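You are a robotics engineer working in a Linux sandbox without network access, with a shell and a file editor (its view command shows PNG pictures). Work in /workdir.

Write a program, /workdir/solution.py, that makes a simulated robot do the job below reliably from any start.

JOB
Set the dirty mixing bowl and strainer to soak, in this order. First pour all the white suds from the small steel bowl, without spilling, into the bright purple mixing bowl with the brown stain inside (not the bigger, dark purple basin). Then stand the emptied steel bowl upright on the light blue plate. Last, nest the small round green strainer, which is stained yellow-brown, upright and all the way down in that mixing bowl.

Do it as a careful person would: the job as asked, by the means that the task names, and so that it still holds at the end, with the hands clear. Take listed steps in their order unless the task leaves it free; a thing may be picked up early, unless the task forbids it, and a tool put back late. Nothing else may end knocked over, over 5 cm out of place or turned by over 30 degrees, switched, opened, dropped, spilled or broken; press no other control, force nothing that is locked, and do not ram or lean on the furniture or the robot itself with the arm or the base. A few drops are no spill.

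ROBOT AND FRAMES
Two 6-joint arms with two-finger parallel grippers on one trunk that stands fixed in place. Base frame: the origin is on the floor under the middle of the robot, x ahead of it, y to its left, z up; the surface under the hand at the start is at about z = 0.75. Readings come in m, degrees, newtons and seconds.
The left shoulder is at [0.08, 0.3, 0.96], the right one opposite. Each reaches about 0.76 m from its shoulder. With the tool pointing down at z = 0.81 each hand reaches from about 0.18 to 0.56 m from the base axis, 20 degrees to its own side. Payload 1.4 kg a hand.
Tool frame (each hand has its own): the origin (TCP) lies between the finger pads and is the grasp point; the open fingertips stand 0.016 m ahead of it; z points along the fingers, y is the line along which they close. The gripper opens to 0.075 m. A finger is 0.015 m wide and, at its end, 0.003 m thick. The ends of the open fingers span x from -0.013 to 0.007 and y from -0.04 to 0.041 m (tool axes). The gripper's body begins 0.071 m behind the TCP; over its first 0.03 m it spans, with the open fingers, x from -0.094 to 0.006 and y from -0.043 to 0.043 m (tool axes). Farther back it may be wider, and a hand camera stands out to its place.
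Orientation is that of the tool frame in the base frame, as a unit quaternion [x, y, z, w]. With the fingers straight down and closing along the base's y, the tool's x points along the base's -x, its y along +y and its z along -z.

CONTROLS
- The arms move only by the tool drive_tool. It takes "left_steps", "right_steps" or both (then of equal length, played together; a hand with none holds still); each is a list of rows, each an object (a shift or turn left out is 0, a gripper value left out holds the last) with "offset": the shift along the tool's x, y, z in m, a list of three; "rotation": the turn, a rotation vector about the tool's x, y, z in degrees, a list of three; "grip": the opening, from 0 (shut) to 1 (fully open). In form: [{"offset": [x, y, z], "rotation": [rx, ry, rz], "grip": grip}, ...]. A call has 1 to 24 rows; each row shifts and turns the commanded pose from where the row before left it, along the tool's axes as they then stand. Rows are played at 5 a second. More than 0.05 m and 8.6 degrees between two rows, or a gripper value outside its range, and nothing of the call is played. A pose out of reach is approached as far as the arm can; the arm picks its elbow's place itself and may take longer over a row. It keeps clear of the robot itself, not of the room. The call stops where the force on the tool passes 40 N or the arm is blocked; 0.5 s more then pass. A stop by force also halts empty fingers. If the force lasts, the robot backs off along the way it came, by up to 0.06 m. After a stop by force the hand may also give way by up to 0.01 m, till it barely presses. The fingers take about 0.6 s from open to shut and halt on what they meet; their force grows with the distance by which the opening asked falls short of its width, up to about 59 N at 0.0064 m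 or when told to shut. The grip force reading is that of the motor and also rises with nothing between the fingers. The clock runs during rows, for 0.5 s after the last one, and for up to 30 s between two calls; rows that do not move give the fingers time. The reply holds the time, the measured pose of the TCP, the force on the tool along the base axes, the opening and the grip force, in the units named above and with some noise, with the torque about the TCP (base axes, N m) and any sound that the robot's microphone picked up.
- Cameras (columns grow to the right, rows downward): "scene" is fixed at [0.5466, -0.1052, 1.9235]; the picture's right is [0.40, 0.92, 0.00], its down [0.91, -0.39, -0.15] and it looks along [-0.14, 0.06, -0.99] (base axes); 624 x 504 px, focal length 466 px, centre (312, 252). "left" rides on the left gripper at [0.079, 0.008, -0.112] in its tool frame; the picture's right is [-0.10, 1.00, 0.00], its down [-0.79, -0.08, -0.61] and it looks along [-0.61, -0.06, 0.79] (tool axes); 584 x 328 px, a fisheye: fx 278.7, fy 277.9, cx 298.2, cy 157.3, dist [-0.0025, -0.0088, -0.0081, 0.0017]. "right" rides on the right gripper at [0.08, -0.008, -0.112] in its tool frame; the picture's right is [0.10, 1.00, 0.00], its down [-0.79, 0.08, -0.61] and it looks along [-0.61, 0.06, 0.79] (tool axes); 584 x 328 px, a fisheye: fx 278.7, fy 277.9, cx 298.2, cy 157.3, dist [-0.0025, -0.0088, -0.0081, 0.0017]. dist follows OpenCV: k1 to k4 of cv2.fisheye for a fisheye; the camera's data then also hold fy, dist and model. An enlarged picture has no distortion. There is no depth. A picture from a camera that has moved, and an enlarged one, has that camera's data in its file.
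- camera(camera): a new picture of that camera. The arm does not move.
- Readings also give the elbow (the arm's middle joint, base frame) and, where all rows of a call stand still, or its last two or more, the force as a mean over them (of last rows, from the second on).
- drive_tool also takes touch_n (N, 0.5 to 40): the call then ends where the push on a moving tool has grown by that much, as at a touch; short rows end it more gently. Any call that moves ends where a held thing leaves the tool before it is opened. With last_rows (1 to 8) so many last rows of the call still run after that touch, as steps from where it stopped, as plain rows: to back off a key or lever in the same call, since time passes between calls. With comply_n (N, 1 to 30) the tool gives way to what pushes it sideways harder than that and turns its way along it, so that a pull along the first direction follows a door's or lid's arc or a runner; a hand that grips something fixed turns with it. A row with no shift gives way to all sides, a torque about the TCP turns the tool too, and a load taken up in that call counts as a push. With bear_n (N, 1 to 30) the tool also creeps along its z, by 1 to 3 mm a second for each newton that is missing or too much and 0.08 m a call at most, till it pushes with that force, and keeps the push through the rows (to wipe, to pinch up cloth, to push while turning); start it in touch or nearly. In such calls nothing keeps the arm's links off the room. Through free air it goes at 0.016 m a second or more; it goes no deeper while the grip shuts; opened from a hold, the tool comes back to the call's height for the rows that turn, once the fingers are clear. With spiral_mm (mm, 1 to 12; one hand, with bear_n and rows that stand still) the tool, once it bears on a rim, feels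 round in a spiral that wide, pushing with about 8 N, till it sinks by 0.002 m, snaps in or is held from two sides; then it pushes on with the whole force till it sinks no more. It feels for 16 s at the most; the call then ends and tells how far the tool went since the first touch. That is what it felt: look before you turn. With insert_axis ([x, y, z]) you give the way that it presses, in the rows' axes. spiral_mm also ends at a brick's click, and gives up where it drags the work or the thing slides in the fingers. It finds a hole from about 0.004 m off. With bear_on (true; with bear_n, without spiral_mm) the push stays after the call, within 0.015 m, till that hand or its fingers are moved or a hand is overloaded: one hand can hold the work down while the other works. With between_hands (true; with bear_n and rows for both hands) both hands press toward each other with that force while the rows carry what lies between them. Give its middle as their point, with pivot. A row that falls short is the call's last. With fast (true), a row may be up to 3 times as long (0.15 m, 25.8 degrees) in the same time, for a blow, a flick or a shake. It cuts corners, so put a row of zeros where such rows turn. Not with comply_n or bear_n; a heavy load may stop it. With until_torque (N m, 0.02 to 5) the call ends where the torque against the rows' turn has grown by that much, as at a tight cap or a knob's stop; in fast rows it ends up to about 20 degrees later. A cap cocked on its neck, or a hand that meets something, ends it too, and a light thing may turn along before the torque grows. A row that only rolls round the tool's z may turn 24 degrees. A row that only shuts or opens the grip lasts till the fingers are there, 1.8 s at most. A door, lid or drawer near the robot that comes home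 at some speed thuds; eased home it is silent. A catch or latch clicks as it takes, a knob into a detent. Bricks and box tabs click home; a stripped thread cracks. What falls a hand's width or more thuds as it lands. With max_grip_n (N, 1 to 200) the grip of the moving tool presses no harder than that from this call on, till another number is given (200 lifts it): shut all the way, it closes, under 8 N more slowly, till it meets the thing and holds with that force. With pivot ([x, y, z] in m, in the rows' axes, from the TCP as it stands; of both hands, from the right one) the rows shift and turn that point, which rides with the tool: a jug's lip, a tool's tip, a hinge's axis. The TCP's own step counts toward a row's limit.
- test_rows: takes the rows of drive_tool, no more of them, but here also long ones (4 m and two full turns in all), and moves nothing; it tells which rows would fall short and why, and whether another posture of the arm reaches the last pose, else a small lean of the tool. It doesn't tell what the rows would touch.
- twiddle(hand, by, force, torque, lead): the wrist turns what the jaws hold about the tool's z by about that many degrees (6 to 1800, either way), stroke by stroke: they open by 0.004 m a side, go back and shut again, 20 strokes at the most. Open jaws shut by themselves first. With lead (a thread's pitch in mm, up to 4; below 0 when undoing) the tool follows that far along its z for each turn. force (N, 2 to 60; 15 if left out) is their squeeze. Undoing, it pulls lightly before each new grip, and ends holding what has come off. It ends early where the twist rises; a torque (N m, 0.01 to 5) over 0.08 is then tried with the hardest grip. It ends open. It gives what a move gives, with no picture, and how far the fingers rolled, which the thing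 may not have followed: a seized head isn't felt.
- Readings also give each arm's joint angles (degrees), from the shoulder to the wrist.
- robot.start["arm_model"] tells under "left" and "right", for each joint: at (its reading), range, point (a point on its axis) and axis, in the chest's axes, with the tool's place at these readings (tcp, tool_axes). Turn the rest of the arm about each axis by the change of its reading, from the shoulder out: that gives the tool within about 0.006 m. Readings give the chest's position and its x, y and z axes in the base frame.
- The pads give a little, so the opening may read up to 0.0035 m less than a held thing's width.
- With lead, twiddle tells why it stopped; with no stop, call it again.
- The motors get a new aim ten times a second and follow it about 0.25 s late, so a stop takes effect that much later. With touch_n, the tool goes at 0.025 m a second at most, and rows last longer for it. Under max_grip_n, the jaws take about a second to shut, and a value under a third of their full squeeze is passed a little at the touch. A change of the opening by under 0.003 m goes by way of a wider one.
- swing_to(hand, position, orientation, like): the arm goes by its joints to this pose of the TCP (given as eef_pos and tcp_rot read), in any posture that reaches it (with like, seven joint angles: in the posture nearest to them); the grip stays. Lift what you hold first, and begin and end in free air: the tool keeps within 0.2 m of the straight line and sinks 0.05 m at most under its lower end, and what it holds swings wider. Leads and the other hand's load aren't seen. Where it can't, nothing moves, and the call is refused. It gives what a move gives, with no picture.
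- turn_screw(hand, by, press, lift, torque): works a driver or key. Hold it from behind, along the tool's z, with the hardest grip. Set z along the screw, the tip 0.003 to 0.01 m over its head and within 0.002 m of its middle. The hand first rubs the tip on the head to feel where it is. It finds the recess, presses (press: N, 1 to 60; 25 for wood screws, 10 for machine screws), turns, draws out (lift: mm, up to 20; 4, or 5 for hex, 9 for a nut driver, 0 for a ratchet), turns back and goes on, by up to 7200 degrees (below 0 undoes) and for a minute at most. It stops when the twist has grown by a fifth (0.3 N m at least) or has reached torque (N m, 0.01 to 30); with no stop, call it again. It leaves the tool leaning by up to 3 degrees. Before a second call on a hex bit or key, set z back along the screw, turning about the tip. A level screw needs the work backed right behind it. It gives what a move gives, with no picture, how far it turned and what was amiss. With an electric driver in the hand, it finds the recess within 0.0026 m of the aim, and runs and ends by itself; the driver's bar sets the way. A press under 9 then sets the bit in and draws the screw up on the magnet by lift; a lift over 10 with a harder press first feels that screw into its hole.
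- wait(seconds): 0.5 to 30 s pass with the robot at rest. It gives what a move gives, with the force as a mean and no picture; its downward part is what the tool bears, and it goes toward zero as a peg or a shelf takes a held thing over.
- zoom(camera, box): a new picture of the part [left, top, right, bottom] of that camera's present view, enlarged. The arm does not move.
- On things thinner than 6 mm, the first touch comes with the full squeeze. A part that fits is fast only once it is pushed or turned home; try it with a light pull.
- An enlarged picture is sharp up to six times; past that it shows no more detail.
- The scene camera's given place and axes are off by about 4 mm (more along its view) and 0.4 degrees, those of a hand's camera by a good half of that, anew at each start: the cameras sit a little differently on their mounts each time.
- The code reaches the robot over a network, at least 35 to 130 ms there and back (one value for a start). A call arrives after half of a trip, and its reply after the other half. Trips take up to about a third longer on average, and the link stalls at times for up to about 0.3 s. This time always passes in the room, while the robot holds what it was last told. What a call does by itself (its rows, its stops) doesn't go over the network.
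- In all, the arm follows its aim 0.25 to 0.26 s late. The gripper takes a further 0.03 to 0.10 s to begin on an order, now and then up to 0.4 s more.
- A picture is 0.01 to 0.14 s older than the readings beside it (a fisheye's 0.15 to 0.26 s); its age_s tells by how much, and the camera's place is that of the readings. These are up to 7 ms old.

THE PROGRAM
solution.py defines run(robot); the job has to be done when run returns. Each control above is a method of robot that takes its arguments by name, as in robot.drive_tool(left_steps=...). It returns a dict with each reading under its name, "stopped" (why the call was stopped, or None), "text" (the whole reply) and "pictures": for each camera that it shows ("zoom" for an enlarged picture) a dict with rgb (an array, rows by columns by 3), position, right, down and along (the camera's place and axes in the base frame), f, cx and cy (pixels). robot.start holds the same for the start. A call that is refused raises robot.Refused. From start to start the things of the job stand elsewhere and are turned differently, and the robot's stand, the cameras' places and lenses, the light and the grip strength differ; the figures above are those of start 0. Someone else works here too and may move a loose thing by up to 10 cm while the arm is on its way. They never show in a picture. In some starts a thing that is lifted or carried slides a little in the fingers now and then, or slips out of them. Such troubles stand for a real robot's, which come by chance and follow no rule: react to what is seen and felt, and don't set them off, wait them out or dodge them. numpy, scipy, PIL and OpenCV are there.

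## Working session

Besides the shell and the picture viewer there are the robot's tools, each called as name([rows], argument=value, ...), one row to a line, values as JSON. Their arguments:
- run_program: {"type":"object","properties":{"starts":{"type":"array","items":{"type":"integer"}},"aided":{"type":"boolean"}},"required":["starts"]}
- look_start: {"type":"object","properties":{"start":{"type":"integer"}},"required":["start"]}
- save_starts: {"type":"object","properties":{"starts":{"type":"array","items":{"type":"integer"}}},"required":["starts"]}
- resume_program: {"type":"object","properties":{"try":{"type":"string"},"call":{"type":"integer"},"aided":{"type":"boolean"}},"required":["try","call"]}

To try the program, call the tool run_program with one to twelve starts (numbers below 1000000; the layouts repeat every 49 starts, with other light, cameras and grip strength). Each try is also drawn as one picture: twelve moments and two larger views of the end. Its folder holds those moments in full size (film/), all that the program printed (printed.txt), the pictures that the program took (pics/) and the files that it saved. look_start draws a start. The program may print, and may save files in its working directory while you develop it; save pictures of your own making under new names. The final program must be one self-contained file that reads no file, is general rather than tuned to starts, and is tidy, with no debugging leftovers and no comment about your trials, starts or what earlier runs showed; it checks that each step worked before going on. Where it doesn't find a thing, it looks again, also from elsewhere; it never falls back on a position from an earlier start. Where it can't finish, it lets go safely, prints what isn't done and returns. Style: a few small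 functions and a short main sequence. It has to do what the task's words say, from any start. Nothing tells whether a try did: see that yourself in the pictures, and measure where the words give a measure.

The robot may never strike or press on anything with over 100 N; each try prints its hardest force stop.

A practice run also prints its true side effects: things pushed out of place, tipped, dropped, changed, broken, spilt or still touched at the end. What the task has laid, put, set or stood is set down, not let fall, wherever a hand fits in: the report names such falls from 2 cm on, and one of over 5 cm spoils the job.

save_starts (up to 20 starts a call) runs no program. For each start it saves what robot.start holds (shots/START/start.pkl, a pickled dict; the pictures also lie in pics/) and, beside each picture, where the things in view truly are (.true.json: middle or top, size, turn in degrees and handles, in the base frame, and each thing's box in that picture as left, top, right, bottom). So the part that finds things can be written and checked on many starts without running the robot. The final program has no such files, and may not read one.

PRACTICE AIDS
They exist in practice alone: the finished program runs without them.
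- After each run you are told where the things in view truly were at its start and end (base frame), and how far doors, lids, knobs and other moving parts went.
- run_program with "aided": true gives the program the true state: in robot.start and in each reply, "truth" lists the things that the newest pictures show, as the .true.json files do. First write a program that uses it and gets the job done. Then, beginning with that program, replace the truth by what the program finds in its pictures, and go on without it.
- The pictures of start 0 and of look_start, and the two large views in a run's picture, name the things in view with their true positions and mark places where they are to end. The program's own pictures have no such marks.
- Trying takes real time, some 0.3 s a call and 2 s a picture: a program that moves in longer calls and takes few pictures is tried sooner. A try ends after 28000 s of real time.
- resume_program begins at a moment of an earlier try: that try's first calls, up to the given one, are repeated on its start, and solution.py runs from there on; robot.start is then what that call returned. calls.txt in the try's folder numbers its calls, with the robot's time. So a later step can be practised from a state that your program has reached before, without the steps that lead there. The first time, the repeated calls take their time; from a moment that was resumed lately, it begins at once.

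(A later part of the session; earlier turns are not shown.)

```bash
cd /workdir && cat src/e_job.py; cat exp/dbg.py; cat build.sh
```

```text
# ---------------------------------------------------------------- keeping track of the counter

SPOTS = np.mgrid[-0.1:0.95:0.006, -0.7:0.7:0.006].reshape(2, -1).T
CLEAR_MATCH = {STEEL: 0.5, MIXING: 0.35, PLATE: 0.33, STRAINER: 0.4}
FIRST_SIGHT = np.array([0.012, 0.012, 0.008, 3.5, 3.5])
NEXT_SIGHT = np.array([0.005, 0.005, 0.004, 1.5, 1.5])
FROM_ABOVE = np.array([0.012, 0.012, 0.002, 1.5, 1.5])
LINED_UP = np.array([0.003, 0.003, 0.008, 3.5, 3.5])
SLIDE = np.array([0.003, 0.006, 0.005, 6, 4])
FINGER_ROOM = 0.003


class Bench:
    """The robot, its arms, and where the standing dishes were last seen."""

    def __init__(self, robot):
        self.robot = robot
        self.arms = [Arm(robot, hand) for hand in SIDE]
        self.dishes, self.taken_from = {}, {}
        self.emptied, self.misses = False, 0
        self.note(View(robot.start["pictures"]["scene"]), self.loose())

    def view(self, camera):
        return View(self.robot.camera(camera=camera)["pictures"][camera])

    def holder(self, dish):
        return next((arm for arm in self.arms if arm.dish is dish), None)

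    def loose(self):
        return [dish for dish in (STEEL, MIXING, PLATE, STRAINER) if not self.holder(dish)]

    def note(self, view, dishes):
        """Note where the dishes stand in a view; return those that it does not show."""
        unseen = []
        for dish in dishes:
            pose, match = view.search(dish, SPOTS)
            if match > CLEAR_MATCH[dish]:
                self.dishes[dish] = pose[:2, 3]
            else:
                unseen.append(dish)
        return unseen

    def park(self, arm, swivel=0):
        """Fold an empty arm back, out of the scene camera's way."""
        goal = tool_pose(arm.hand, [swivel * SIDE[arm.hand], -58, 133, 43, 0, 0])
        if not arm.dish and apart(arm.pose, goal)[0] > 0.03:
            arm.travel(goal, self.dishes)

    def swing_aside(self, arm):
        """Swing an arm a little outward about its shoulder, which keeps its load level."""
        if arm.dish:
            axis = shoulder(arm.hand)
            angle = np.degrees(0.13 / np.linalg.norm((arm.pose - axis)[:2, 3])) * SIDE[arm.hand]
            arm.follow(axis @ turn(Z, np.linspace(0, angle, 6)) @ inv(axis) @ arm.pose, 0.1)

    def survey(self, *needed):
        """Find the needed dishes: from above with the arms aside, else with the hands' cameras."""
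        for look, swivel in enumerate(np.roll([0, 50, 100], -(self.misses // 2))):
            for arm in self.arms:
                self.park(arm, swivel)
                if look:
                    self.swing_aside(arm)
            view = self.view("scene")
            needed = [dish for dish in self.note(view, self.loose()) if dish in needed]
            if not needed:
                return view
        for arm in [arm for arm in self.arms if not arm.dish]:
            for swivel in (60, 20, -20, -60):
                arm.travel(tool_pose(arm.hand, [swivel * SIDE[arm.hand], -10, 105, 80, 0, 0]), self.dishes)
                needed = self.note(self.view(arm.hand), needed)
                if not needed:
                    break
            self.park(arm)
            if not needed:
                return view
        raise Mishap(f"the {needed[0].name} is not to be seen")

    def check_unmoved(self):
        """Look from above, and complain if a dish is no longer where the plan took it to be."""
        before, view = dict(self.dishes), self.view("scene")
        self.note(view, self.loose())
        for dish, place in before.items():
            if np.linalg.norm(self.dishes[dish] - place) > 0.02:
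                raise Mishap(f"the {dish.name} has been moved")
        return view

    def line_up(self, arm, base):
        """Where the arm's readings must put its load to have it over a dish, and how well that is known."""
        held = arm.dish_pose()
        seen, match = self.check_unmoved().fit(arm.dish, held, held[:3, 3], FROM_ABOVE)
        if match < 0.5:
            return self.dishes[base], FIRST_SIGHT
        return self.dishes[base] + (held - seen)[:2, 3], LINED_UP

    def check_hold(self, arm):
        """Measure anew how the dish lies in the fingers; return the view."""
        view = self.view(arm.hand)
        pose, match = view.fit(arm.dish, arm.dish_pose(), arm.pose[:3, 3], SLIDE)
        if match > 0.35:
            hold = inv(pose) @ arm.pose
            arm.hold = turn(Z, -np.degrees(np.arctan2(hold[1, 3], hold[0, 3]))) @ hold
        return view


# ---------------------------------------------------------------- handling a dish

def sight(view, dish, pivot, least, *guesses):
    """A dish's pose as a hand sees it, which takes out the errors of that arm's readings."""
    pose, match = max((view.fit(dish, guess, pivot[:3, 3], spread) for guess, spread in guesses), key=lambda fit: fit[1])
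    if match < least:
        raise Mishap(f"the hand does not see the {dish.name} where it should be")
    return pose


def pinch(bench, arm, dish, pose, grasp, hold):
    """From in front of a dish, steer the open fingers onto its wall by the hand's camera and shut them."""
    planned, spread = pose @ grasp, FIRST_SIGHT
    for back in (0.035, 0, 0, 0):
        pose, spread = sight(bench.view(arm.hand), dish, arm.pose, 0.42, (pose, spread)), NEXT_SIGHT
        goal = pose @ grasp
        if arm_room(arm.hand, goal) < 0.5:
            goal[:3, :3] = planned[:3, :3]
        if apart(arm.pose, goal)[0] < 0.004:
            break
        arm.move(goal @ shift(z=-back))
    if apart(arm.pose, goal)[0] > 0.008:
        raise Mishap(f"the fingers did not get to the {dish.name}")
    arm.shut(dish, hold)


def take(bench, dish, purpose, tips=(0, 10, 20, 30, 40)):
    """Have a dish in hand, lifted above the others; return the arm that holds it."""
    if bench.holder(dish):
        return bench.holder(dish)
    pose, options = standing(dish, bench.dishes[dish]), grasps(dish, bench.dishes, purpose, np.array(tips))
    for hand, hold, grasp in options[3 * (bench.misses // 2):] or options:
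        arm = next(arm for arm in bench.arms if arm.hand == hand)
        path = arm.routes(shift(z=0.02) @ pose @ grasp @ shift(z=-0.06), bench.dishes)[0]
        if arm.reaches([*path[::2], pose @ grasp]):
            break
    else:
        raise Mishap(f"no hand can get at the {dish.name}")
    arm.open(OPENING)
    arm.follow(path)
    bench.check_unmoved()
    pinch(bench, arm, dish, pose, grasp, hold)
    bench.taken_from[dish] = bench.dishes.pop(dish)
    for height in (0.035, 0.095):
        arm.rise(height, bench.dishes)
        bench.check_hold(arm)
    return arm


def hand_over(bench, giver):
    """Pass the steel bowl to the other hand; return that arm."""
    taker = next(arm for arm in bench.arms if arm is not giver)
    bowl, hold = meeting(giver.hand, giver.hold, taker.hand, bench.dishes)
    giver.travel(bowl @ giver.hold, bench.dishes)
    bench.check_hold(giver)
    bowl, grasp = giver.dish_pose(), turn(Z, 180) @ hold
    taker.open(0.04)
    taker.travel(bowl @ grasp @ shift(z=-0.075), bench.dishes)
    pinch(bench, taker, STEEL, bowl, grasp, hold)
    giver.open(0.03)
    giver.follow([giver.pose @ shift(z=-0.07)], 0.08)
    bench.park(giver)
    bench.check_hold(taker)
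    return taker


def let_go(bench, arm, place, gap):
    """Open the fingers and draw them out of the dish."""
    bench.dishes[arm.dish] = place
    arm.open(gap)
    arm.follow([shift(z=0.015) @ arm.pose @ shift(z=-0.035)], 0.04)


def set_down(bench, arm, base, heights, gap):
    """Lower the held dish onto its base by the hand's camera, let go and draw back."""
    dish = arm.dish
    poses, score = placings_on(arm.hand, dish, base, arm.hold[None], bench.dishes)
    yaw = np.argmax(score[0])
    if score[0, yaw] <= 0:
        raise Mishap(f"the {arm.hand} hand cannot get at the {base.name}")
    arm.travel(shift(z=base.height + 0.035) @ poses[0, yaw], bench.dishes)
    view = bench.check_hold(arm)
    place, spread = bench.line_up(arm, base)
    pose = standing(base, place)
    for height in heights:
        pose = sight(view, base, arm.dish_pose(), 0.15, (standing(base, place), spread), (pose, NEXT_SIGHT))
        goal = seat(dish, base) @ YAWS[yaw] @ arm.hold
        goal[2, 3] = max(goal[2, 3] + 0.002, -FINGER_ROOM) + height
        arm.move(pose @ goal, 0.05, tries=2)
        view = bench.check_hold(arm)
    let_go(bench, arm, bench.dishes[base], gap)
    view = bench.view(arm.hand)
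    pose = sight(view, base, arm.pose, 0.15, (pose, NEXT_SIGHT))
    seated = inv(pose) @ sight(view, dish, arm.pose, 0.3, (pose @ seat(dish, base), 2 * NEXT_SIGHT))
    print('seated', seated[:3, 3], np.degrees(seated[:2, 2]))
    arm.rise(0.05, bench.dishes)


def put_back(bench, arm):
    """Set the held dish down on the counter where it was taken from."""
    place = bench.taken_from[arm.dish]
    poses, score = placings(arm.hand, standing(arm.dish, place), arm.hold[None], bench.dishes, 0.12)
    goal = poses[0, np.argmax(score[0])]
    arm.follow_one_of(arm.routes(shift(z=0.12) @ goal, bench.dishes, level=True), 0.1, 30)
    arm.move(goal, tries=2)
    let_go(bench, arm, place, 0.025)
    arm.rise(0.05, bench.dishes)


def back_off(bench):
    """After a mishap: draw empty hands back from the dishes, and hold loads upright and high."""
    for arm in sorted(bench.arms, key=lambda arm: bool(arm.dish)):
        if arm.dish:
            height = COUNTER + MIXING.height + arm.dish.height + 0.03 - arm.pose[2, 3]
            if height > 0.01:
                arm.rise(height, bench.dishes)
            arm.follow([levelled(arm.pose, arm.hold)], 0.08, 25)
        elif arm.pose[2, 3] < 1.04:
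            arm.open(max(arm.gap, 0.02))
            arm.follow_one_of([[arm.pose @ shift(z=-back)] for back in (0.05, 0.025, 0)], 0.08)
            arm.rise(0.04, bench.dishes)


# ---------------------------------------------------------------- the job

def bring_to_pour(bench, arm, place):
    """Carry the steel bowl, level, to where it can be tipped over `place`; return the tool's path for that."""
    paths, (score,) = pours(arm.hand, arm.hold[None], {**bench.dishes, MIXING: place}, POUR_TILTS)
    paths = paths @ arm.hold
    score -= 0.001 * apart(arm.pose, paths[:, 0])[1]
    ways = np.argsort(-score)[:12]
    carries = [arm.routes(paths[way, 0], bench.dishes, level=True) for way in ways]
    free = [arm.room_along(carry[0], bench.dishes).min() for carry in carries]
    best = np.argmax(np.minimum(score[ways], free) + score[ways])
    arm.follow_one_of(carries[best], 0.1, 30)
    bench.check_hold(arm)
    return paths[ways[best]]


def pour_suds(bench):
    bench.survey(STEEL, MIXING)
    arm = take(bench, STEEL, lambda hand, holds: pours(hand, holds, bench.dishes, POUR_TILTS[::4])[1].max(-1), [0])
    bring_to_pour(bench, arm, bench.dishes[MIXING])
    path = bring_to_pour(bench, arm, bench.line_up(arm, MIXING)[0])
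    bench.check_unmoved()
    arm.follow(path[:11], 0.06, 14)
    arm.follow(path[11:], 0.06, 18)
    arm.read(bench.robot.wait(seconds=2))
    bench.check_hold(arm)
    bench.emptied = arm.dish_pose()[2, 2] < np.cos(np.radians(88))
    arm.follow(path[-2::-1])


def suds_are_poured(bench):
    """The steel bowl was tipped right over, and from above white covers the mixing bowl's stain."""
    for _ in range(3 if bench.emptied else 0):
        view = bench.survey(MIXING)
        floor = carried(shift(*bench.dishes[MIXING], COUNTER + 0.015), np.vstack([RING * 0.02, RING * 0.04]))
        saturation, value = view.sample(np.dstack([view.saturation, view.value]), *view.pixels(floor)).T
        white, stain = np.mean((saturation < 0.2) & (value > 0.6)), np.mean((saturation > 0.25) & (value > 0.3))
        print('white', white, 'stain', stain)
        if white > max(stain, 0.15):
            return True
        for arm in bench.arms:
            bench.swing_aside(arm)
    return False


def stand_on_plate(bench):
    def placing(hand, holds):
        return placings_on(hand, STEEL, PLATE, holds, bench.dishes)[1].max(-1)

    arm = take(bench, STEEL, lambda hand, holds: np.maximum(placing(hand, holds), 0.5))
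    other = next(hand for hand in SIDE if hand != arm.hand)
    if placing(arm.hand, arm.hold[None])[0] < min(0.95, placing(other, holds_for(STEEL, other)[0]).max() - 0.03):
        arm = hand_over(bench, arm)
    set_down(bench, arm, PLATE, (0.03, 0.012, 0), 0.025)


def nest_strainer(bench):
    arm = take(bench, STRAINER, lambda hand, holds: placings_on(hand, STRAINER, MIXING, holds, bench.dishes)[1].max(-1))
    set_down(bench, arm, MIXING, (0.07, 0.025, 0.01, 0), 0.008)


def rests_on(bench, dish, base, within):
    """With the hands clear, the dish shows a level, round rim over the middle of its base."""
    bench.survey(dish, base)
    return not bench.holder(dish) and np.linalg.norm(bench.dishes[dish] - bench.dishes[base]) < within


STEPS = [
    ("pour the suds into the mixing bowl", pour_suds, suds_are_poured),
    ("stand the steel bowl on the plate", stand_on_plate, lambda bench: rests_on(bench, STEEL, PLATE, 0.028)),
    ("nest the strainer in the mixing bowl", nest_strainer, lambda bench: rests_on(bench, STRAINER, MIXING, 0.012)),
]


def attempt(bench, action, *arguments):
    """What the action returns, or False after a mishap."""
    try:
        return action(bench, *arguments)
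    except (Mishap, bench.robot.Refused) as mishap:
        print(f"Mishap: {mishap}")
        if action is not back_off:
            attempt(bench, back_off)
        return False


def accomplish(bench, step, is_done):
    for bench.misses in range(7):
        if attempt(bench, is_done):
            return True
        attempt(bench, step)
    return attempt(bench, is_done)


def run(robot):
    bench = Bench(robot)
    for arm in bench.arms:
        attempt(bench, lambda bench: arm.rise(0.05, bench.dishes))
    for index, (_, step, is_done) in enumerate(STEPS):
        if not accomplish(bench, step, is_done):
            for arm in bench.arms:
                if arm.dish:
                    attempt(bench, put_back, arm)
            print("Not done:", "; ".join(name for name, _, _ in STEPS[index:]))
            return
    print("Done.")


# ======== diagnostics (practice only)
import pickle, sys, traceback
np.set_printoptions(precision=3, suppress=True, linewidth=200)
_N = {'sauce bowl': 'steel', 'mixing bowl': 'mix', 'deep plate': 'plate', 'deep strainer': 'str'}
_LOG = []; _T = {}; _OUT = []; _S = {'t': 0, 'n': 0}
_print = print
def _w(s): _OUT.append(f"{_S['n']:3d} {_S['t']:6.1f} {s}")
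def print(*a):
    s = ' '.join(str(x) for x in a); _w('## ' + s); _print(f"[{_S['t']:.0f}]", s)
def _who():
    f = sys._getframe(2); o = []
    while f:
        n = f.f_code.co_name
        if f.f_code.co_filename == _who.__code__.co_filename and not n.startswith(('_', '<')) and n not in ('run', 'drive', 'follow', 'view', 'attempt', 'accomplish', 'follow_one_of', 'note', 'reaches'): o.append(n)
        f = f.f_back
    return '/'.join(o[::-1])
class _Robot:
    def __init__(s, r): s.r = r; s.start = r.start; s.Refused = r.Refused
    def __getattr__(s, name):
        def _call(**k):
            r = getattr(s.r, name)(**k); _S['n'] += 1; _S['t'] = r.get('clock', _S['t']); o = ''
            for t in r.get('truth', []):
                if t['name'] in _N:
                    v = (t['centre'], t['tilt'])
                    if _T.get(t['name']) != v: o += f" {_N[t['name']]}={v[0]}/{v[1]}"
                    _T[t['name']] = v
            if name == 'drive_tool':
                h = 'left' if 'left_steps' in k else 'right'
                p = shift(*r[h + '_eef_pos']); p[:3, :3] = Rotation.from_quat(r[h + '_tcp_rot']).as_matrix()
                extra = [l for l in r['text'].split('\n') if not l.startswith(('left_', 'right_', 'chest', 'clock')) and 'joints allow' not in l]
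                _w(f"{_who()} {h[0]} n={len(k[h + '_steps'])} p={p[:3, 3]} q={joints_for(h, p)[0].round().astype(int)} g={r[h + '_finger_gap']} F={np.linalg.norm(r[h + '_ft_force']):.0f}{o} {extra or ''}")
                if extra: _print(f"[{_S['t']:.0f}]", _who(), extra)
            elif name == 'test_rows':
                if 'short' in r['text']: _w(f"{_who()} TEST {r['text'][:150]}")
            elif o: _w(f"{_who()} {name}{o}")
            return r
        return _call
_fit = View.fit
def _fit2(self, dish, guess, pivot, spread, *a, **k):
    T, m = _fit(self, dish, guess, pivot, spread, *a, **k)
    who = _who()
    if not hasattr(self, 'idx'): self.idx = len(_LOG); _LOG.append(dict(pic=self.camera, n=_S['n'], t=_S['t'], who=who, truth=dict(_T), fits=[]))
    _LOG[self.idx]['fits'].append(dict(dish=dish.name, guess=guess, pivot=pivot, spread=spread, pose=T, match=m, who=who))
    D = inv(guess) @ T; tcp = inv(T) @ np.r_[pivot, 1]
    if 'search' in who: _w(f"    {who} {dish.name} {m:.2f} {T[:2, 3]}")
    else: _w(f"    #{self.idx} {who.split('/')[-1]} {dish.name} {m:.2f} d={(1000 * D[:3, 3]).round()} dn={np.degrees(D[:2, 2]).round()} n={np.degrees(T[:2, 2]).round()} tcp r={1000 * np.hypot(*tcp[:2]):.0f} z={1000 * tcp[2]:.0f}")
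    return T, m
View.fit = _fit2
_run = run
def run(robot):
    try: _run(_Robot(robot))
    finally:
        pickle.dump(_LOG, open('log.pkl', 'wb')); open('trace.txt', 'w').write('\n'.join(_OUT) + '\n')
#!/bin/bash
cd /workdir; cat src/a_geometry.py src/b_motion.py src/c_vision.py src/d_plan.py src/e_job.py > core.py
if [ "$1" = clean ]; then cp core.py solution.py; else cat core.py exp/dbg.py > solution.py; fi
python3 -c "import ast;ast.parse(open('solution.py').read())" && wc -l core.py
```

```bash
cd /workdir && ls runs | tail -30; grep -v "stops so far" runs/013_start2/trace.txt | cut -c1-260 | sed -n 1,400p | head -c 28000
```

```text
009_start2
009_start3
009_start4
009_start41
009_start5
009_start6
009_start7
009_start9
010_start41
011_start0
012_start13
012_start14
012_start15
012_start17
012_start18
012_start19
012_start2
012_start41
013_start18
013_start2
013_start20
013_start21
013_start22
013_start23
013_start24
013_start25
013_start26
013_start27
013_start28
013_start29
  0    0.0     search steel bowl 0.72 [ 0.472 -0.263]
  0    0.0     search mixing bowl 0.90 [ 0.493 -0.024]
  0    0.0     search plate 0.52 [0.504 0.285]
  0    0.0     search strainer 0.91 [0.728 0.009]
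  2    3.3 rise l n=7 p=[0.396 0.3   0.929] q=[ 0 25 85 70  0  0] g=0.0751 F=2 
  4    5.3 rise r n=7 p=[ 0.397 -0.3    0.93 ] q=[ 0 25 85 70  0  0] g=0.0751 F=3 
  6    8.5 pour_suds/survey/park/travel l n=13 p=[0.267 0.301 1.074] q=[  1 -59 132  43   0   0] g=0.0751 F=2 
  8   11.7 pour_suds/survey/park/travel r n=13 p=[ 0.268 -0.3    1.073] q=[  1 -58 132  43  -1   0] g=0.0751 F=2 
  9   11.7     pour_suds/survey/search steel bowl 0.82 [ 0.472 -0.263]
  9   11.7     pour_suds/survey/search mixing bowl 0.89 [ 0.493 -0.024]
  9   11.7     pour_suds/survey/search plate 0.67 [0.504 0.285]
  9   11.7     pour_suds/survey/search strainer 0.91 [0.728 0.009]
 11   14.1 pour_suds/take/open r n=2 p=[ 0.269 -0.3    1.074] q=[  0 -58 132  43   0   0] g=0.0451 F=2 
 12   17.8 pour_suds/take r n=16 p=[ 0.402 -0.253  0.85 ] q=[ 15   8 130  22 -30  85] g=0.0451 F=4 
 13   17.8     pour_suds/take/check_unmoved/search steel bowl 0.74 [ 0.472 -0.263]
 13   17.8     pour_suds/take/check_unmoved/search mixing bowl 0.89 [ 0.493 -0.024]
 13   17.8     pour_suds/take/check_unmoved/search plate 0.67 [0.504 0.285]
 13   17.8     pour_suds/take/check_unmoved/search strainer 0.91 [0.728 0.009]
 14   17.8     #3 sight steel bowl 0.90 d=[-10.  -6.  12.] dn=[-3. -1.] n=[-3. -1.] tcp r=60 z=44
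 15   21.0 pour_suds/take/pinch/move r n=7 p=[ 0.41  -0.269  0.825] q=[ 12  11 137   7 -29  82] g=0.0451 F=2 
 16   22.1 pour_suds/take/pinch/move r n=3 p=[ 0.403 -0.271  0.818] q=[ 12  11 138   6 -29  82] g=0.0451 F=3 
 17   22.1     #4 sight steel bowl 0.82 d=[-3. -4.  1.] dn=[-0.  0.] n=[-3. -1.] tcp r=56 z=12
 18   24.0 pour_suds/take/pinch/move r n=6 p=[ 0.414 -0.287  0.79 ] q=[  8  18 138  -2 -27  77] g=0.0451 F=4 
 19   25.2 pour_suds/take/pinch/move r n=3 p=[ 0.418 -0.287  0.793] q=[  8  18 138  -2 -27  78] g=0.0451 F=2 
 20   25.2     #5 sight steel bowl 0.84 d=[-1. -1. -1.] dn=[-0.  0.] n=[-3. -1.] tcp r=43 z=-13
 21   26.7 pour_suds/take/pinch/shut r n=2 p=[ 0.418 -0.287  0.793] q=[  8  18 138  -2 -27  77] g=0.0038 F=2 steel=[0.461, -0.275, 0.775]/3 
 23   28.5 pour_suds/take/rise r n=6 p=[ 0.408 -0.288  0.816] q=[  8  12 136   7 -27  77] g=0.0038 F=4 steel=[0.45, -0.276, 0.796]/2 
 24   28.5     #6 check_hold steel bowl 0.72 d=[-3.  3. -1.] dn=[ 3. -3.] n=[-4.  1.] tcp r=49 z=-10
 26   31.5 pour_suds/take/rise r n=11 p=[ 0.406 -0.289  0.91 ] q=[  8   0 125  31 -27  77] g=0.0038 F=4 steel=[0.447, -0.277, 0.89]/2 
 27   31.5     #7 check_hold steel bowl 0.72 d=[-1.  3. -1.] dn=[ 1. -1.] n=[-5.  2.] tcp r=50 z=-9
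 29   37.0 pour_suds/bring_to_pour r n=24 p=[ 0.568 -0.125  0.943] q=[15 46 51 54 14 -1] g=0.0038 F=10 steel=[0.553, -0.089, 0.921]/4 
 30   38.8 pour_suds/bring_to_pour r n=6 p=[ 0.582 -0.101  0.944] q=[ 16  62  21  70  20 -13] g=0.0038 F=7 steel=[0.533, -0.078, 0.891]/7 
 31   38.8     #8 check_hold steel bowl 0.68 d=[ 0. -2.  1.] dn=[0. 0.] n=[-4. -0.] tcp r=50 z=-10
 32   38.8 pour_suds/line_up/check_unmoved camera steel=[0.53, -0.079, 0.885]/8
 32   38.8     pour_suds/line_up/check_unmoved/search mixing bowl 0.76 [ 0.493 -0.025]
 32   38.8     pour_suds/line_up/check_unmoved/search plate 0.66 [0.504 0.285]
 32   38.8     pour_suds/line_up/check_unmoved/search strainer 0.91 [0.728 0.009]
 32   38.8     #9 line_up steel bowl 0.70 d=[-8.  1. -0.] dn=[-0.  1.] n=[-3.  1.] tcp r=8 z=0
 33   38.8 pour_suds/bring_to_pour TEST right hand would fall short: row 1 (row 1: the arm can't take that pose from this posture; short by 0.001 m and 4.0 degrees; another posture of the ar
 34   38.8 pour_suds/bring_to_pour TEST right hand would fall short: row 1, 4 (row 1: the arm can't take that pose from this posture; short by 0.006 m and 4.0 degrees; another posture of the
 35   38.8 pour_suds/bring_to_pour TEST right hand would fall short: row 1, 3, 5, 8 (row 1: the arm can't take that pose from this posture; short by 0.012 m and 4.0 degrees; another posture 
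 36   38.8 pour_suds/bring_to_pour TEST right hand would fall short: row 1, 2, 3, 4, 5, 7 (row 1: the arm can't take that pose from this posture; short by 0.022 m and 4.0 degrees; another po
 37   38.8 pour_suds/bring_to_pour TEST right hand would fall short: row 1, 2, 3, 4, 5, 6, 7, 8, 9, 10, 11, 12, 13, 14, 15, 16, 17, 18, 19, 20, 21, 22, 23, 24 (row 1: the arm can't take that
 38   38.8 pour_suds/bring_to_pour TEST right hand would fall short: row 1, 2, 3, 4, 5, 6, 7, 8, 9, 10, 11, 12, 13, 14, 15, 16, 17, 18, 19, 20, 21, 22, 23, 24 (row 1: the arm can't take that
 39   41.4 ## Mishap: the right arm was stopped: stopped in row 3 (right hand): the force on the tool passed its limit at 40 N (the readings are from after the stop); the commanded pose is now the measured one
 43   44.8 pour_suds/survey camera steel=[0.498, -0.08, 0.9]/5
 43   44.8     pour_suds/survey/search mixing bowl 0.75 [ 0.493 -0.024]
 43   44.8     pour_suds/survey/search plate 0.66 [0.504 0.285]
 43   44.8     pour_suds/survey/search strainer 0.91 [0.728 0.009]
 46   47.6 pour_suds/bring_to_pour/check_hold camera steel=[0.517, -0.081, 0.879]/5
 46   47.6     #11 check_hold steel bowl 0.66 d=[-0. -1. -1.] dn=[-1. -3.] n=[-4. -2.] tcp r=50 z=-9
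 47   47.6 pour_suds/line_up/check_unmoved camera steel=[0.515, -0.081, 0.881]/5
 47   47.6     pour_suds/line_up/check_unmoved/search mixing bowl 0.75 [ 0.493 -0.024]
 47   47.6     pour_suds/line_up/check_unmoved/search plate 0.66 [0.504 0.285]
 47   47.6     pour_suds/line_up/check_unmoved/search strainer 0.91 [0.728 0.009]
 47   47.6     #12 line_up steel bowl 0.69 d=[-6.  5. -0.] dn=[0. 1.] n=[-3. -2.] tcp r=8 z=0
 48   47.6 pour_suds/bring_to_pour TEST right hand would fall short: row 1 (row 1: the arm can't take that pose from this posture; short by 0.0 m and 3.0 degrees; another posture of the arm 
 49   47.6 pour_suds/bring_to_pour TEST right hand would fall short: row 1 (row 1: the arm can't take that pose from this posture; short by 0.005 m and 3.0 degrees; another posture of the ar
 50   47.6 pour_suds/bring_to_pour TEST right hand would fall short: row 1, 3 (row 1: the arm can't take that pose from this posture; short by 0.01 m and 4.0 degrees; another posture of the 
 51   47.6 pour_suds/bring_to_pour TEST right hand would fall short: row 1, 2, 3, 4, 6 (row 1: the arm can't take that pose from this posture; short by 0.018 m and 4.0 degrees; another postu
 52   47.6 pour_suds/bring_to_pour TEST right hand would fall short: row 1, 2, 3, 4, 5, 6, 7, 8, 9, 10, 11, 12, 13, 14, 15, 16, 17, 18, 19, 20, 21, 22 (row 1: the arm can't take that pose fr
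 53   47.6 pour_suds/bring_to_pour TEST right hand would fall short: row 1, 2, 3, 4, 5, 6, 7, 8, 9, 10, 11, 12, 13, 14, 15, 16, 17, 18, 19, 20, 21, 22, 23 (row 1: the arm can't take that pos
 55   51.2 pour_suds/bring_to_pour/check_hold camera steel=[0.547, -0.075, 0.911]/2
 55   51.2     #13 check_hold steel bowl 0.67 d=[0. 0. 4.] dn=[-0. -0.] n=[ 1. -0.] tcp r=50 z=-13
 56   51.2 pour_suds/check_unmoved camera steel=[0.551, -0.074, 0.915]/2
 56   51.2     pour_suds/check_unmoved/search mixing bowl 0.75 [ 0.493 -0.025]
 56   51.2     pour_suds/check_unmoved/search plate 0.66 [0.504 0.285]
 56   51.2     pour_suds/check_unmoved/search strainer 0.91 [0.727 0.009]
 61   67.3     #15 check_hold steel bowl 0.67 d=[ 2. -0. -5.] dn=[0. 1.] n=[-43.  37.] tcp r=48 z=-8
 65   74.8     suds_are_poured/survey/search mixing bowl 0.75 [ 0.493 -0.024]
 65   74.8     suds_are_poured/survey/search plate 0.67 [0.504 0.285]
 65   74.8     suds_are_poured/survey/search strainer 0.91 [0.728 0.009]
 65   74.8 ## white 1.0 stain 0.0
 68   78.6     rests_on/survey/search mixing bowl 0.75 [ 0.493 -0.024]
 68   78.6     rests_on/survey/search plate 0.66 [0.504 0.285]
 68   78.6     rests_on/survey/search strainer 0.91 [0.728 0.009]
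 71   81.8     #18 check_hold steel bowl 0.73 d=[-2. -1.  1.] dn=[-1.  0.] n=[2. 1.] tcp r=50 z=-10
 75   86.4     #19 sight steel bowl 0.77 d=[18.  5. -5.] dn=[-7.  1.] n=[4. 7.] tcp r=91 z=63
 79   91.4     #20 sight steel bowl 0.63 d=[-3.  1. -0.] dn=[-0.  0.] n=[5. 8.] tcp r=54 z=10
 82   94.5     #21 sight steel bowl 0.57 d=[-3. -3. -0.] dn=[0. 0.] n=[5. 7.] tcp r=43 z=-16
 86   98.2     #22 sight steel bowl 0.55 d=[-1.  0.  1.] dn=[-0. -0.] n=[5. 8.] tcp r=45 z=-18
 92  106.2     #23 check_hold steel bowl 0.71 d=[-1. -7. -1.] dn=[ 2. -0.] n=[5. 9.] tcp r=47 z=-12
 95  109.9     #24 check_hold steel bowl 0.72 d=[-1.  1.  2.] dn=[-1.  1.] n=[-0. -1.] tcp r=47 z=-15
 96  109.9     stand_on_plate/set_down/line_up/check_unmoved/search mixing bowl 0.88 [ 0.493 -0.024]
 96  109.9     stand_on_plate/set_down/line_up/check_unmoved/search plate 0.54 [0.503 0.286]
 96  109.9     stand_on_plate/set_down/line_up/check_unmoved/search strainer 0.91 [0.728 0.009]
 96  109.9     #25 line_up steel bowl 0.61 d=[ 9. -2. -0.] dn=[-0.  0.] n=[-1. -2.] tcp r=10 z=0
 96  109.9     #24 sight plate 0.26 d=[ 3. -1. -2.] dn=[-2.  1.] n=[-2.  1.] tcp r=14 z=91
 96  109.9     #24 sight plate 0.26 d=[ 4. -1. -2.] dn=[-1.  1.] n=[-1.  1.] tcp r=16 z=91
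 99  115.0     #26 check_hold steel bowl 0.72 d=[-0.  0. -0.] dn=[-0. -0.] n=[-2.  0.] tcp r=48 z=-16
 99  115.0     #26 sight plate 0.34 d=[ 3. -2. -2.] dn=[-2.  1.] n=[-2.  1.] tcp r=2 z=53
 99  115.0     #26 sight plate 0.35 d=[ 2. -1. -1.] dn=[1. 0.] n=[-1.  1.] tcp r=2 z=54
102  118.2     #27 check_hold steel bowl 0.72 d=[-1. -1. -0.] dn=[0. 0.] n=[-1.  2.] tcp r=48 z=-15
102  118.2     #27 sight plate 0.24 d=[ -4.   0. -11.] dn=[ 1. -5.] n=[ 1. -5.] tcp r=8 z=42
102  118.2     #27 sight plate 0.26 d=[-2.  1.  1.] dn=[-1.  0.] n=[-2.  1.] tcp r=5 z=32
105  121.3     #28 check_hold steel bowl 0.68 d=[-1. -4. -1.] dn=[ 0. -0.] n=[-1.  2.] tcp r=49 z=-14
108  125.4     #29 sight plate 0.38 d=[2. 2. 1.] dn=[-0.  0.] n=[-2.  2.] tcp r=56 z=36
108  125.4     #29 sight steel bowl 0.83 d=[-1.  5.  3.] dn=[-0. -1.] n=[-2.  1.] tcp r=51 z=13
108  125.4 ## seated [-0.001  0.005  0.023] [-0.263 -0.653]
113  132.2     rests_on/survey/search steel bowl 0.97 [0.503 0.288]
113  132.2     rests_on/survey/search mixing bowl 0.88 [ 0.493 -0.024]
113  132.2     rests_on/survey/search plate 0.66 [0.504 0.285]
113  132.2     rests_on/survey/search strainer 0.91 [0.728 0.009]
114  132.2     rests_on/survey/search steel bowl 0.97 [0.503 0.288]
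114  132.2     rests_on/survey/search mixing bowl 0.89 [ 0.493 -0.024]
114  132.2     rests_on/survey/search plate 0.66 [0.504 0.285]
114  132.2     rests_on/survey/search strainer 0.91 [0.728 0.009]
118  140.7     nest_strainer/take/check_unmoved/search steel bowl 0.96 [0.504 0.288]
118  140.7     nest_strainer/take/check_unmoved/search mixing bowl 0.77 [ 0.492 -0.023]
118  140.7     nest_strainer/take/check_unmoved/search plate 0.68 [0.504 0.285]
118  140.7     nest_strainer/take/check_unmoved/search strainer 0.91 [0.728 0.009]
119  140.7     #33 sight strainer 0.59 d=[ -2. -11.   7.] dn=[-2.  3.] n=[-2.  3.] tcp r=124 z=62
123  146.7     #34 sight strainer 0.16 d=[ 0.  3. -4.] dn=[ 1. -1.] n=[-1.  3.] tcp r=101 z=23
123  146.7 ## Mishap: the hand does not see the strainer where it should be
131  156.3     rests_on/survey/search steel bowl 0.97 [0.504 0.288]
131  156.3     rests_on/survey/search mixing bowl 0.88 [ 0.493 -0.024]
131  156.3     rests_on/survey/search plate 0.66 [0.504 0.285]
131  156.3     rests_on/survey/search strainer 0.97 [0.682 0.066]
135  162.8     nest_strainer/take/check_unmoved/search steel bowl 0.96 [0.504 0.288]
135  162.8     nest_strainer/take/check_unmoved/search mixing bowl 0.69 [ 0.493 -0.022]
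135  162.8     nest_strainer/take/check_unmoved/search plate 0.61 [0.504 0.285]
135  162.8     nest_strainer/take/check_unmoved/search strainer 0.96 [0.682 0.066]
136  162.8     #37 sight strainer 0.62 d=[ -5. -10.   4.] dn=[-2.  2.] n=[-2.  2.] tcp r=108 z=66
140  168.6     #38 sight strainer 0.66 d=[ 0.  2. -1.] dn=[0. 0.] n=[-2.  2.] tcp r=97 z=25
143  171.8     #39 sight strainer 0.67 d=[ 1.  3. -0.] dn=[0. 0.] n=[-1.  3.] tcp r=82 z=-4
147  175.7 nest_strainer/take/check_hold camera str=[0.702, 0.105, 0.824]/1
147  175.7     #40 check_hold strainer 0.57 d=[ 3. -5.  0.] dn=[-0. -0.] n=[-1.  3.] tcp r=81 z=-5
150  178.7     #41 check_hold strainer 0.57 d=[1. 1. 0.] dn=[0. 1.] n=[-1.  1.] tcp r=80 z=-4
153  181.6     #42 check_hold strainer 0.62 d=[ -3.   3. -11.] dn=[-1. -2.] n=[ 2. -1.] tcp r=83 z=5
154  181.6     nest_strainer/set_down/line_up/check_unmoved/search steel bowl 0.97 [0.503 0.288]
154  181.6     nest_strainer/set_down/line_up/check_unmoved/search mixing bowl 0.45 [ 0.491 -0.024]
154  181.6     nest_strainer/set_down/line_up/check_unmoved/search plate 0.67 [0.504 0.285]
154  181.6     #43 line_up strainer 0.72 d=[ 10. -13.  -1.] dn=[-2.  1.] n=[ 1. -3.] tcp r=16 z=2
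154  181.6     #42 sight mixing bowl 0.21 d=[ 6. -6. -0.] dn=[-2.  2.] n=[-2.  2.] tcp r=21 z=117
154  181.6     #42 sight mixing bowl 0.21 d=[ 5. -6. -1.] dn=[-1.  0.] n=[-1.  0.] tcp r=24 z=117
156  186.0     #44 check_hold strainer 0.64 d=[-1. -1. -1.] dn=[ 0. -0.] n=[-0.  1.] tcp r=84 z=6
156  186.0     #44 sight mixing bowl 0.24 d=[ 6. -5. -3.] dn=[-2.  2.] n=[-2.  2.] tcp r=5 z=65
156  186.0     #44 sight mixing bowl 0.24 d=[-0.  1. -1.] dn=[-1.  1.] n=[-2.  1.] tcp r=4 z=64
159  190.2     #45 check_hold strainer 0.71 d=[-0. -1. -1.] dn=[-0.  0.] n=[-3.  1.] tcp r=85 z=7
159  190.2     #45 sight mixing bowl 0.31 d=[ 4. -1.  3.] dn=[-4.  4.] n=[-4.  4.] tcp r=5 z=10
159  190.2     #45 sight mixing bowl 0.31 d=[-0.  4.  6.] dn=[-2.  2.] n=[-4.  4.] tcp r=5 z=11
161  192.2     #46 check_hold strainer 0.72 d=[-1.  0.  0.] dn=[-0. -1.] n=[-3.  3.] tcp r=85 z=7
161  192.2     #46 sight mixing bowl 0.36 d=[ 5. -1.  1.] dn=[-2.  4.] n=[-2.  4.] tcp r=1 z=3
161  192.2     #46 sight mixing bowl 0.36 d=[-0. -0. -2.] dn=[2. 1.] n=[-2.  4.] tcp r=1 z=3
164  195.4     #47 check_hold strainer 0.73 d=[0. 0. 1.] dn=[-0.  0.] n=[-3.  5.] tcp r=85 z=5
167  199.7     #48 sight mixing bowl 0.56 d=[0. 3. 2.] dn=[-0. -1.] n=[-2.  3.] tcp r=92 z=30
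167  199.7     #48 sight strainer 0.69 d=[1. 1. 3.] dn=[ 2. -1.] n=[-0.  3.] tcp r=92 z=33
167  199.7 ## seated [ 0.001  0.001 -0.006] [ 1.772 -0.719]
174  210.2     rests_on/survey/search steel bowl 0.97 [0.504 0.288]
174  210.2     rests_on/survey/search mixing bowl 0.88 [ 0.493 -0.021]
174  210.2     rests_on/survey/search plate 0.66 [0.504 0.285]
174  210.2     rests_on/survey/search strainer 0.97 [ 0.492 -0.023]
174  210.2 ## Done.
```

```bash
cd /workdir && cat runs/013_start2/printed.txt | cut -c1-400 | head -30; ls runs/013_start2
```

```text
[41] pour_suds/bring_to_pour ['stops so far: 1, the hardest at 40 N', 'stopped in row 3 (right hand): the force on the tool passed its limit at 40 N (the readings are from after the stop); the commanded pose is now the measured one']
[41] Mishap: the right arm was stopped: stopped in row 3 (right hand): the force on the tool passed its limit at 40 N (the readings are from after the stop); the commanded pose is now the measured one
[43] back_off/rise ['stops so far: 1, the hardest at 40 N']
[45] back_off ['stops so far: 1, the hardest at 40 N']
[48] pour_suds/bring_to_pour ['stops so far: 1, the hardest at 40 N']
[51] pour_suds/bring_to_pour ['stops so far: 1, the hardest at 40 N']
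[58] pour_suds ['stops so far: 1, the hardest at 40 N']
[60] pour_suds ['stops so far: 1, the hardest at 40 N']
[65] pour_suds ['stops so far: 1, the hardest at 40 N']
[72] pour_suds ['stops so far: 1, the hardest at 40 N']
[75] suds_are_poured/survey/park/travel ['stops so far: 1, the hardest at 40 N']
[75] white 1.0 stain 0.0
[79] rests_on/survey/park/travel ['stops so far: 1, the hardest at 40 N']
[82] stand_on_plate/hand_over/travel ['stops so far: 1, the hardest at 40 N']
[83] stand_on_plate/hand_over/open ['stops so far: 1, the hardest at 40 N']
[86] stand_on_plate/hand_over/travel ['stops so far: 1, the hardest at 40 N']
[89] stand_on_plate/hand_over/pinch/move ['stops so far: 1, the hardest at 40 N']
[90] stand_on_plate/hand_over/pinch/move ['stops so far: 1, the hardest at 40 N']
[91] stand_on_plate/hand_over/pinch/move ['stops so far: 1, the hardest at 40 N']
[93] stand_on_plate/hand_over/pinch/move ['stops so far: 1, the hardest at 40 N']
[94] stand_on_plate/hand_over/pinch/move ['stops so far: 1, the hardest at 40 N']
[96] stand_on_plate/hand_over/pinch/move ['stops so far: 1, the hardest at 40 N']
[97] stand_on_plate/hand_over/pinch/move ['stops so far: 1, the hardest at 40 N']
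[98] stand_on_plate/hand_over/pinch/move ['stops so far: 1, the hardest at 40 N']
[100] stand_on_plate/hand_over/pinch/shut ['stops so far: 1, the hardest at 40 N']
[101] stand_on_plate/hand_over/open ['stops so far: 1, the hardest at 40 N']
[103] stand_on_plate/hand_over ['stops so far: 1, the hardest at 40 N']
[106] stand_on_plate/hand_over/park/travel ['stops so far: 1, the hardest at 40 N']
[110] stand_on_plate/set_down/travel ['stops so far: 1, the hardest at 40 N']
[114] stand_on_plate/set_down/move ['stops so far: 1, the hardest at 40 N']
calls.txt
film
film.png
log.pkl
pics
printed.txt
solution.py
trace.txt
```

```bash
cd /workdir && sed -n 1,14p runs/013_start2/calls.txt | cut -c1-500; sed -n 28,42p runs/013_start2/calls.txt | cut -c1-400; ls tools exp; grep -v "stops so far" runs/013_start20/trace.txt | cut -c1-220 | grep -n -B12 -A12 "Mishap" | head -120
```

```text
1 1.3 s test_rows
2 3.3 s drive_tool
3 3.3 s test_rows
4 5.3 s drive_tool
5 5.3 s test_rows
6 8.5 s drive_tool
7 8.5 s test_rows
8 11.7 s drive_tool
9 11.7 s camera
10 12.9 s test_rows
11 14.1 s drive_tool
12 17.8 s drive_tool
13 17.8 s camera
14 18.9 s camera
28 31.7 s test_rows
29 37.0 s drive_tool
30 38.8 s drive_tool
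31 38.9 s camera
32 39.0 s camera
33 40.1 s test_rows
34 40.1 s test_rows
35 40.2 s test_rows
36 40.2 s test_rows
37 40.3 s test_rows
38 40.3 s test_rows
39 41.4 s drive_tool
40 41.5 s test_rows
41 43.4 s drive_tool
42 44.8 s drive_tool
exp:
base.py
dbg.py
e1.py
e2.py
e3.py
p41.py

tools:
bas.py
col.py
feas.py
feas2.py
feas3.py
feas4.py
kin0.py
lay.py
m2.py
mk.py
mm.py
mont.py
ov.py
pl.py
pl2.py
r2.py
r3.py
rect.py
rep.py
sc.py
sd.py
sd2.py
sd3.py
show.py
sub.py
tab.py
vt.py
vt2.py
7-  6    8.4 pour_suds/survey/park/travel l n=13 p=[0.266 0.299 1.074] q=[ -1 -59 132  44   1   0] g=0.075 F=5 
8-  8   11.7 pour_suds/survey/park/travel r n=13 p=[ 0.268 -0.299  1.073] q=[  1 -58 133  43   0   0] g=0.075 F=2 
9-  9   11.7     pour_suds/survey/search steel bowl 0.77 [ 0.525 -0.22 ]
10-  9   11.7     pour_suds/survey/search mixing bowl 0.91 [0.436 0.026]
11-  9   11.7     pour_suds/survey/search plate 0.69 [0.521 0.341]
12-  9   11.7     pour_suds/survey/search strainer 0.96 [0.726 0.058]
13- 11   14.1 pour_suds/take/open r n=2 p=[ 0.268 -0.299  1.074] q=[  0 -59 133  43   0   0] g=0.0451 F=2 
14- 12   17.4 pour_suds/take r n=14 p=[ 0.455 -0.238  0.853] q=[ 12  15 123  12 -21  62] g=0.0451 F=2 
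15- 13   17.4     pour_suds/take/check_unmoved/search steel bowl 0.63 [ 0.524 -0.199]
16- 13   17.4     pour_suds/take/check_unmoved/search mixing bowl 0.91 [0.436 0.026]
17- 13   17.4     pour_suds/take/check_unmoved/search plate 0.69 [0.523 0.341]
18- 13   17.4     pour_suds/take/check_unmoved/search strainer 0.96 [0.726 0.058]
19: 13   17.4 ## Mishap: the steel bowl has been moved
20- 14   19.6 back_off/open r n=2 p=[ 0.456 -0.238  0.853] q=[ 12  15 123  12 -21  62] g=0.0451 F=4 
21- 16   21.6 back_off r n=7 p=[ 0.431 -0.224  0.887] q=[ 15   7 123  22 -22  65] g=0.0451 F=2 
22- 18   23.4 back_off/rise r n=6 p=[ 0.43  -0.223  0.924] q=[ 16   4 117  31 -22  65] g=0.0451 F=2 
23- 20   26.6 pour_suds/survey/park/travel r n=13 p=[ 0.271 -0.299  1.08 ] q=[  1 -58 132  42  -2   1] g=0.0451 F=3 
24- 21   26.6     pour_suds/survey/search steel bowl 0.76 [ 0.525 -0.219]
25- 21   26.6     pour_suds/survey/search mixing bowl 0.92 [0.436 0.026]
26- 21   26.6     pour_suds/survey/search plate 0.69 [0.522 0.342]
27- 21   26.6     pour_suds/survey/search strainer 0.96 [0.726 0.058]
28- 23   28.8 pour_suds/take/open r n=2 p=[ 0.271 -0.299  1.08 ] q=[  1 -58 132  42  -2   1] g=0.0451 F=3 
29- 24   32.2 pour_suds/take r n=14 p=[ 0.446 -0.235  0.843] q=[ 13  15 125  11 -20  61] g=0.0451 F=3 
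30- 25   32.2     pour_suds/take/check_unmoved/search steel bowl 0.68 [ 0.525 -0.219]
31- 25   32.2     pour_suds/take/check_unmoved/search mixing bowl 0.92 [0.436 0.026]
--
124-102  135.2     rests_on/survey/search strainer 0.96 [0.726 0.058]
125-104  139.0 nest_strainer/take/open l n=2 p=[0.267 0.304 1.07 ] q=[  4 -58 133  44  -4   1] g=0.0454 F=2 
126-105  143.6 nest_strainer/take l n=20 p=[0.62  0.103 0.902] q=[-17  47  64  34   8 -79] g=0.0454 F=8 
127-106  143.6     nest_strainer/take/check_unmoved/search steel bowl 0.87 [0.522 0.35 ]
128-106  143.6     nest_strainer/take/check_unmoved/search mixing bowl 0.56 [0.437 0.028]
129-106  143.6     nest_strainer/take/check_unmoved/search plate 0.69 [0.522 0.341]
130-106  143.6     nest_strainer/take/check_unmoved/search strainer 0.77 [0.726 0.058]
131-107  143.6     #32 sight strainer 0.62 d=[ -5. -18.  14.] dn=[-4.  2.] n=[-4.  2.] tcp r=114 z=64
132-108  147.3 nest_strainer/take/pinch/move l n=8 p=[0.633 0.082 0.869] q=[-19  49  70  22   9 -81] g=0.0454 F=4 str=[0.688, 0.111, 0.792]/0 
133-109  148.4 nest_strainer/take/pinch/move l n=3 p=[0.627 0.084 0.856] q=[-19  49  73  20   9 -81] g=0.0454 F=5 str=[0.685, 0.111, 0.794]/3 
134-110  149.6 nest_strainer/take/pinch/move l n=3 p=[0.626 0.084 0.856] q=[-19  49  72  20   9 -81] g=0.0454 F=2 str=[0.685, 0.111, 0.795]/3 
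135-111  149.6     #33 sight strainer 0.11 d=[-2.  4.  2.] dn=[1. 0.] n=[-4.  3.] tcp r=101 z=13
136:111  149.6 ## Mishap: the hand does not see the strainer where it should be
137-112  150.8 back_off/open l n=2 p=[0.626 0.084 0.856] q=[-19  49  73  20   9 -81] g=0.0454 F=1 str=[0.684, 0.111, 0.795]/3 
138-114  152.8 back_off l n=7 p=[0.596 0.086 0.896] q=[-20  40  80  22   9 -82] g=0.0454 F=1 str=[0.682, 0.11, 0.792]/0 
139-116  154.7 back_off/rise l n=6 p=[0.592 0.087 0.929] q=[-20  38  75  30   9 -82] g=0.0454 F=5 
140-118  159.1 rests_on/survey/park/travel l n=19 p=[0.268 0.295 1.078] q=[ -3 -59 132  43   3  -2] g=0.0454 F=1 
141-119  159.1     rests_on/survey/search steel bowl 0.88 [0.522 0.349]
142-119  159.1     rests_on/survey/search mixing bowl 0.92 [0.436 0.025]
143-119  159.1     rests_on/survey/search plate 0.69 [0.522 0.341]
144-119  159.1     rests_on/survey/search strainer 0.96 [0.688 0.12 ]
145-121  161.4 nest_strainer/take/open l n=2 p=[0.268 0.295 1.078] q=[ -3 -59 132  43   3  -2] g=0.0454 F=2 
146-122  165.8 nest_strainer/take l n=19 p=[0.577 0.146 0.899] q=[-16  42  68  47  13 -86] g=0.0454 F=6 
147-123  165.8     nest_strainer/take/check_unmoved/search steel bowl 0.87 [0.521 0.35 ]
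148-123  165.8     nest_strainer/take/check_unmoved/search mixing bowl 0.63 [0.436 0.028]
```

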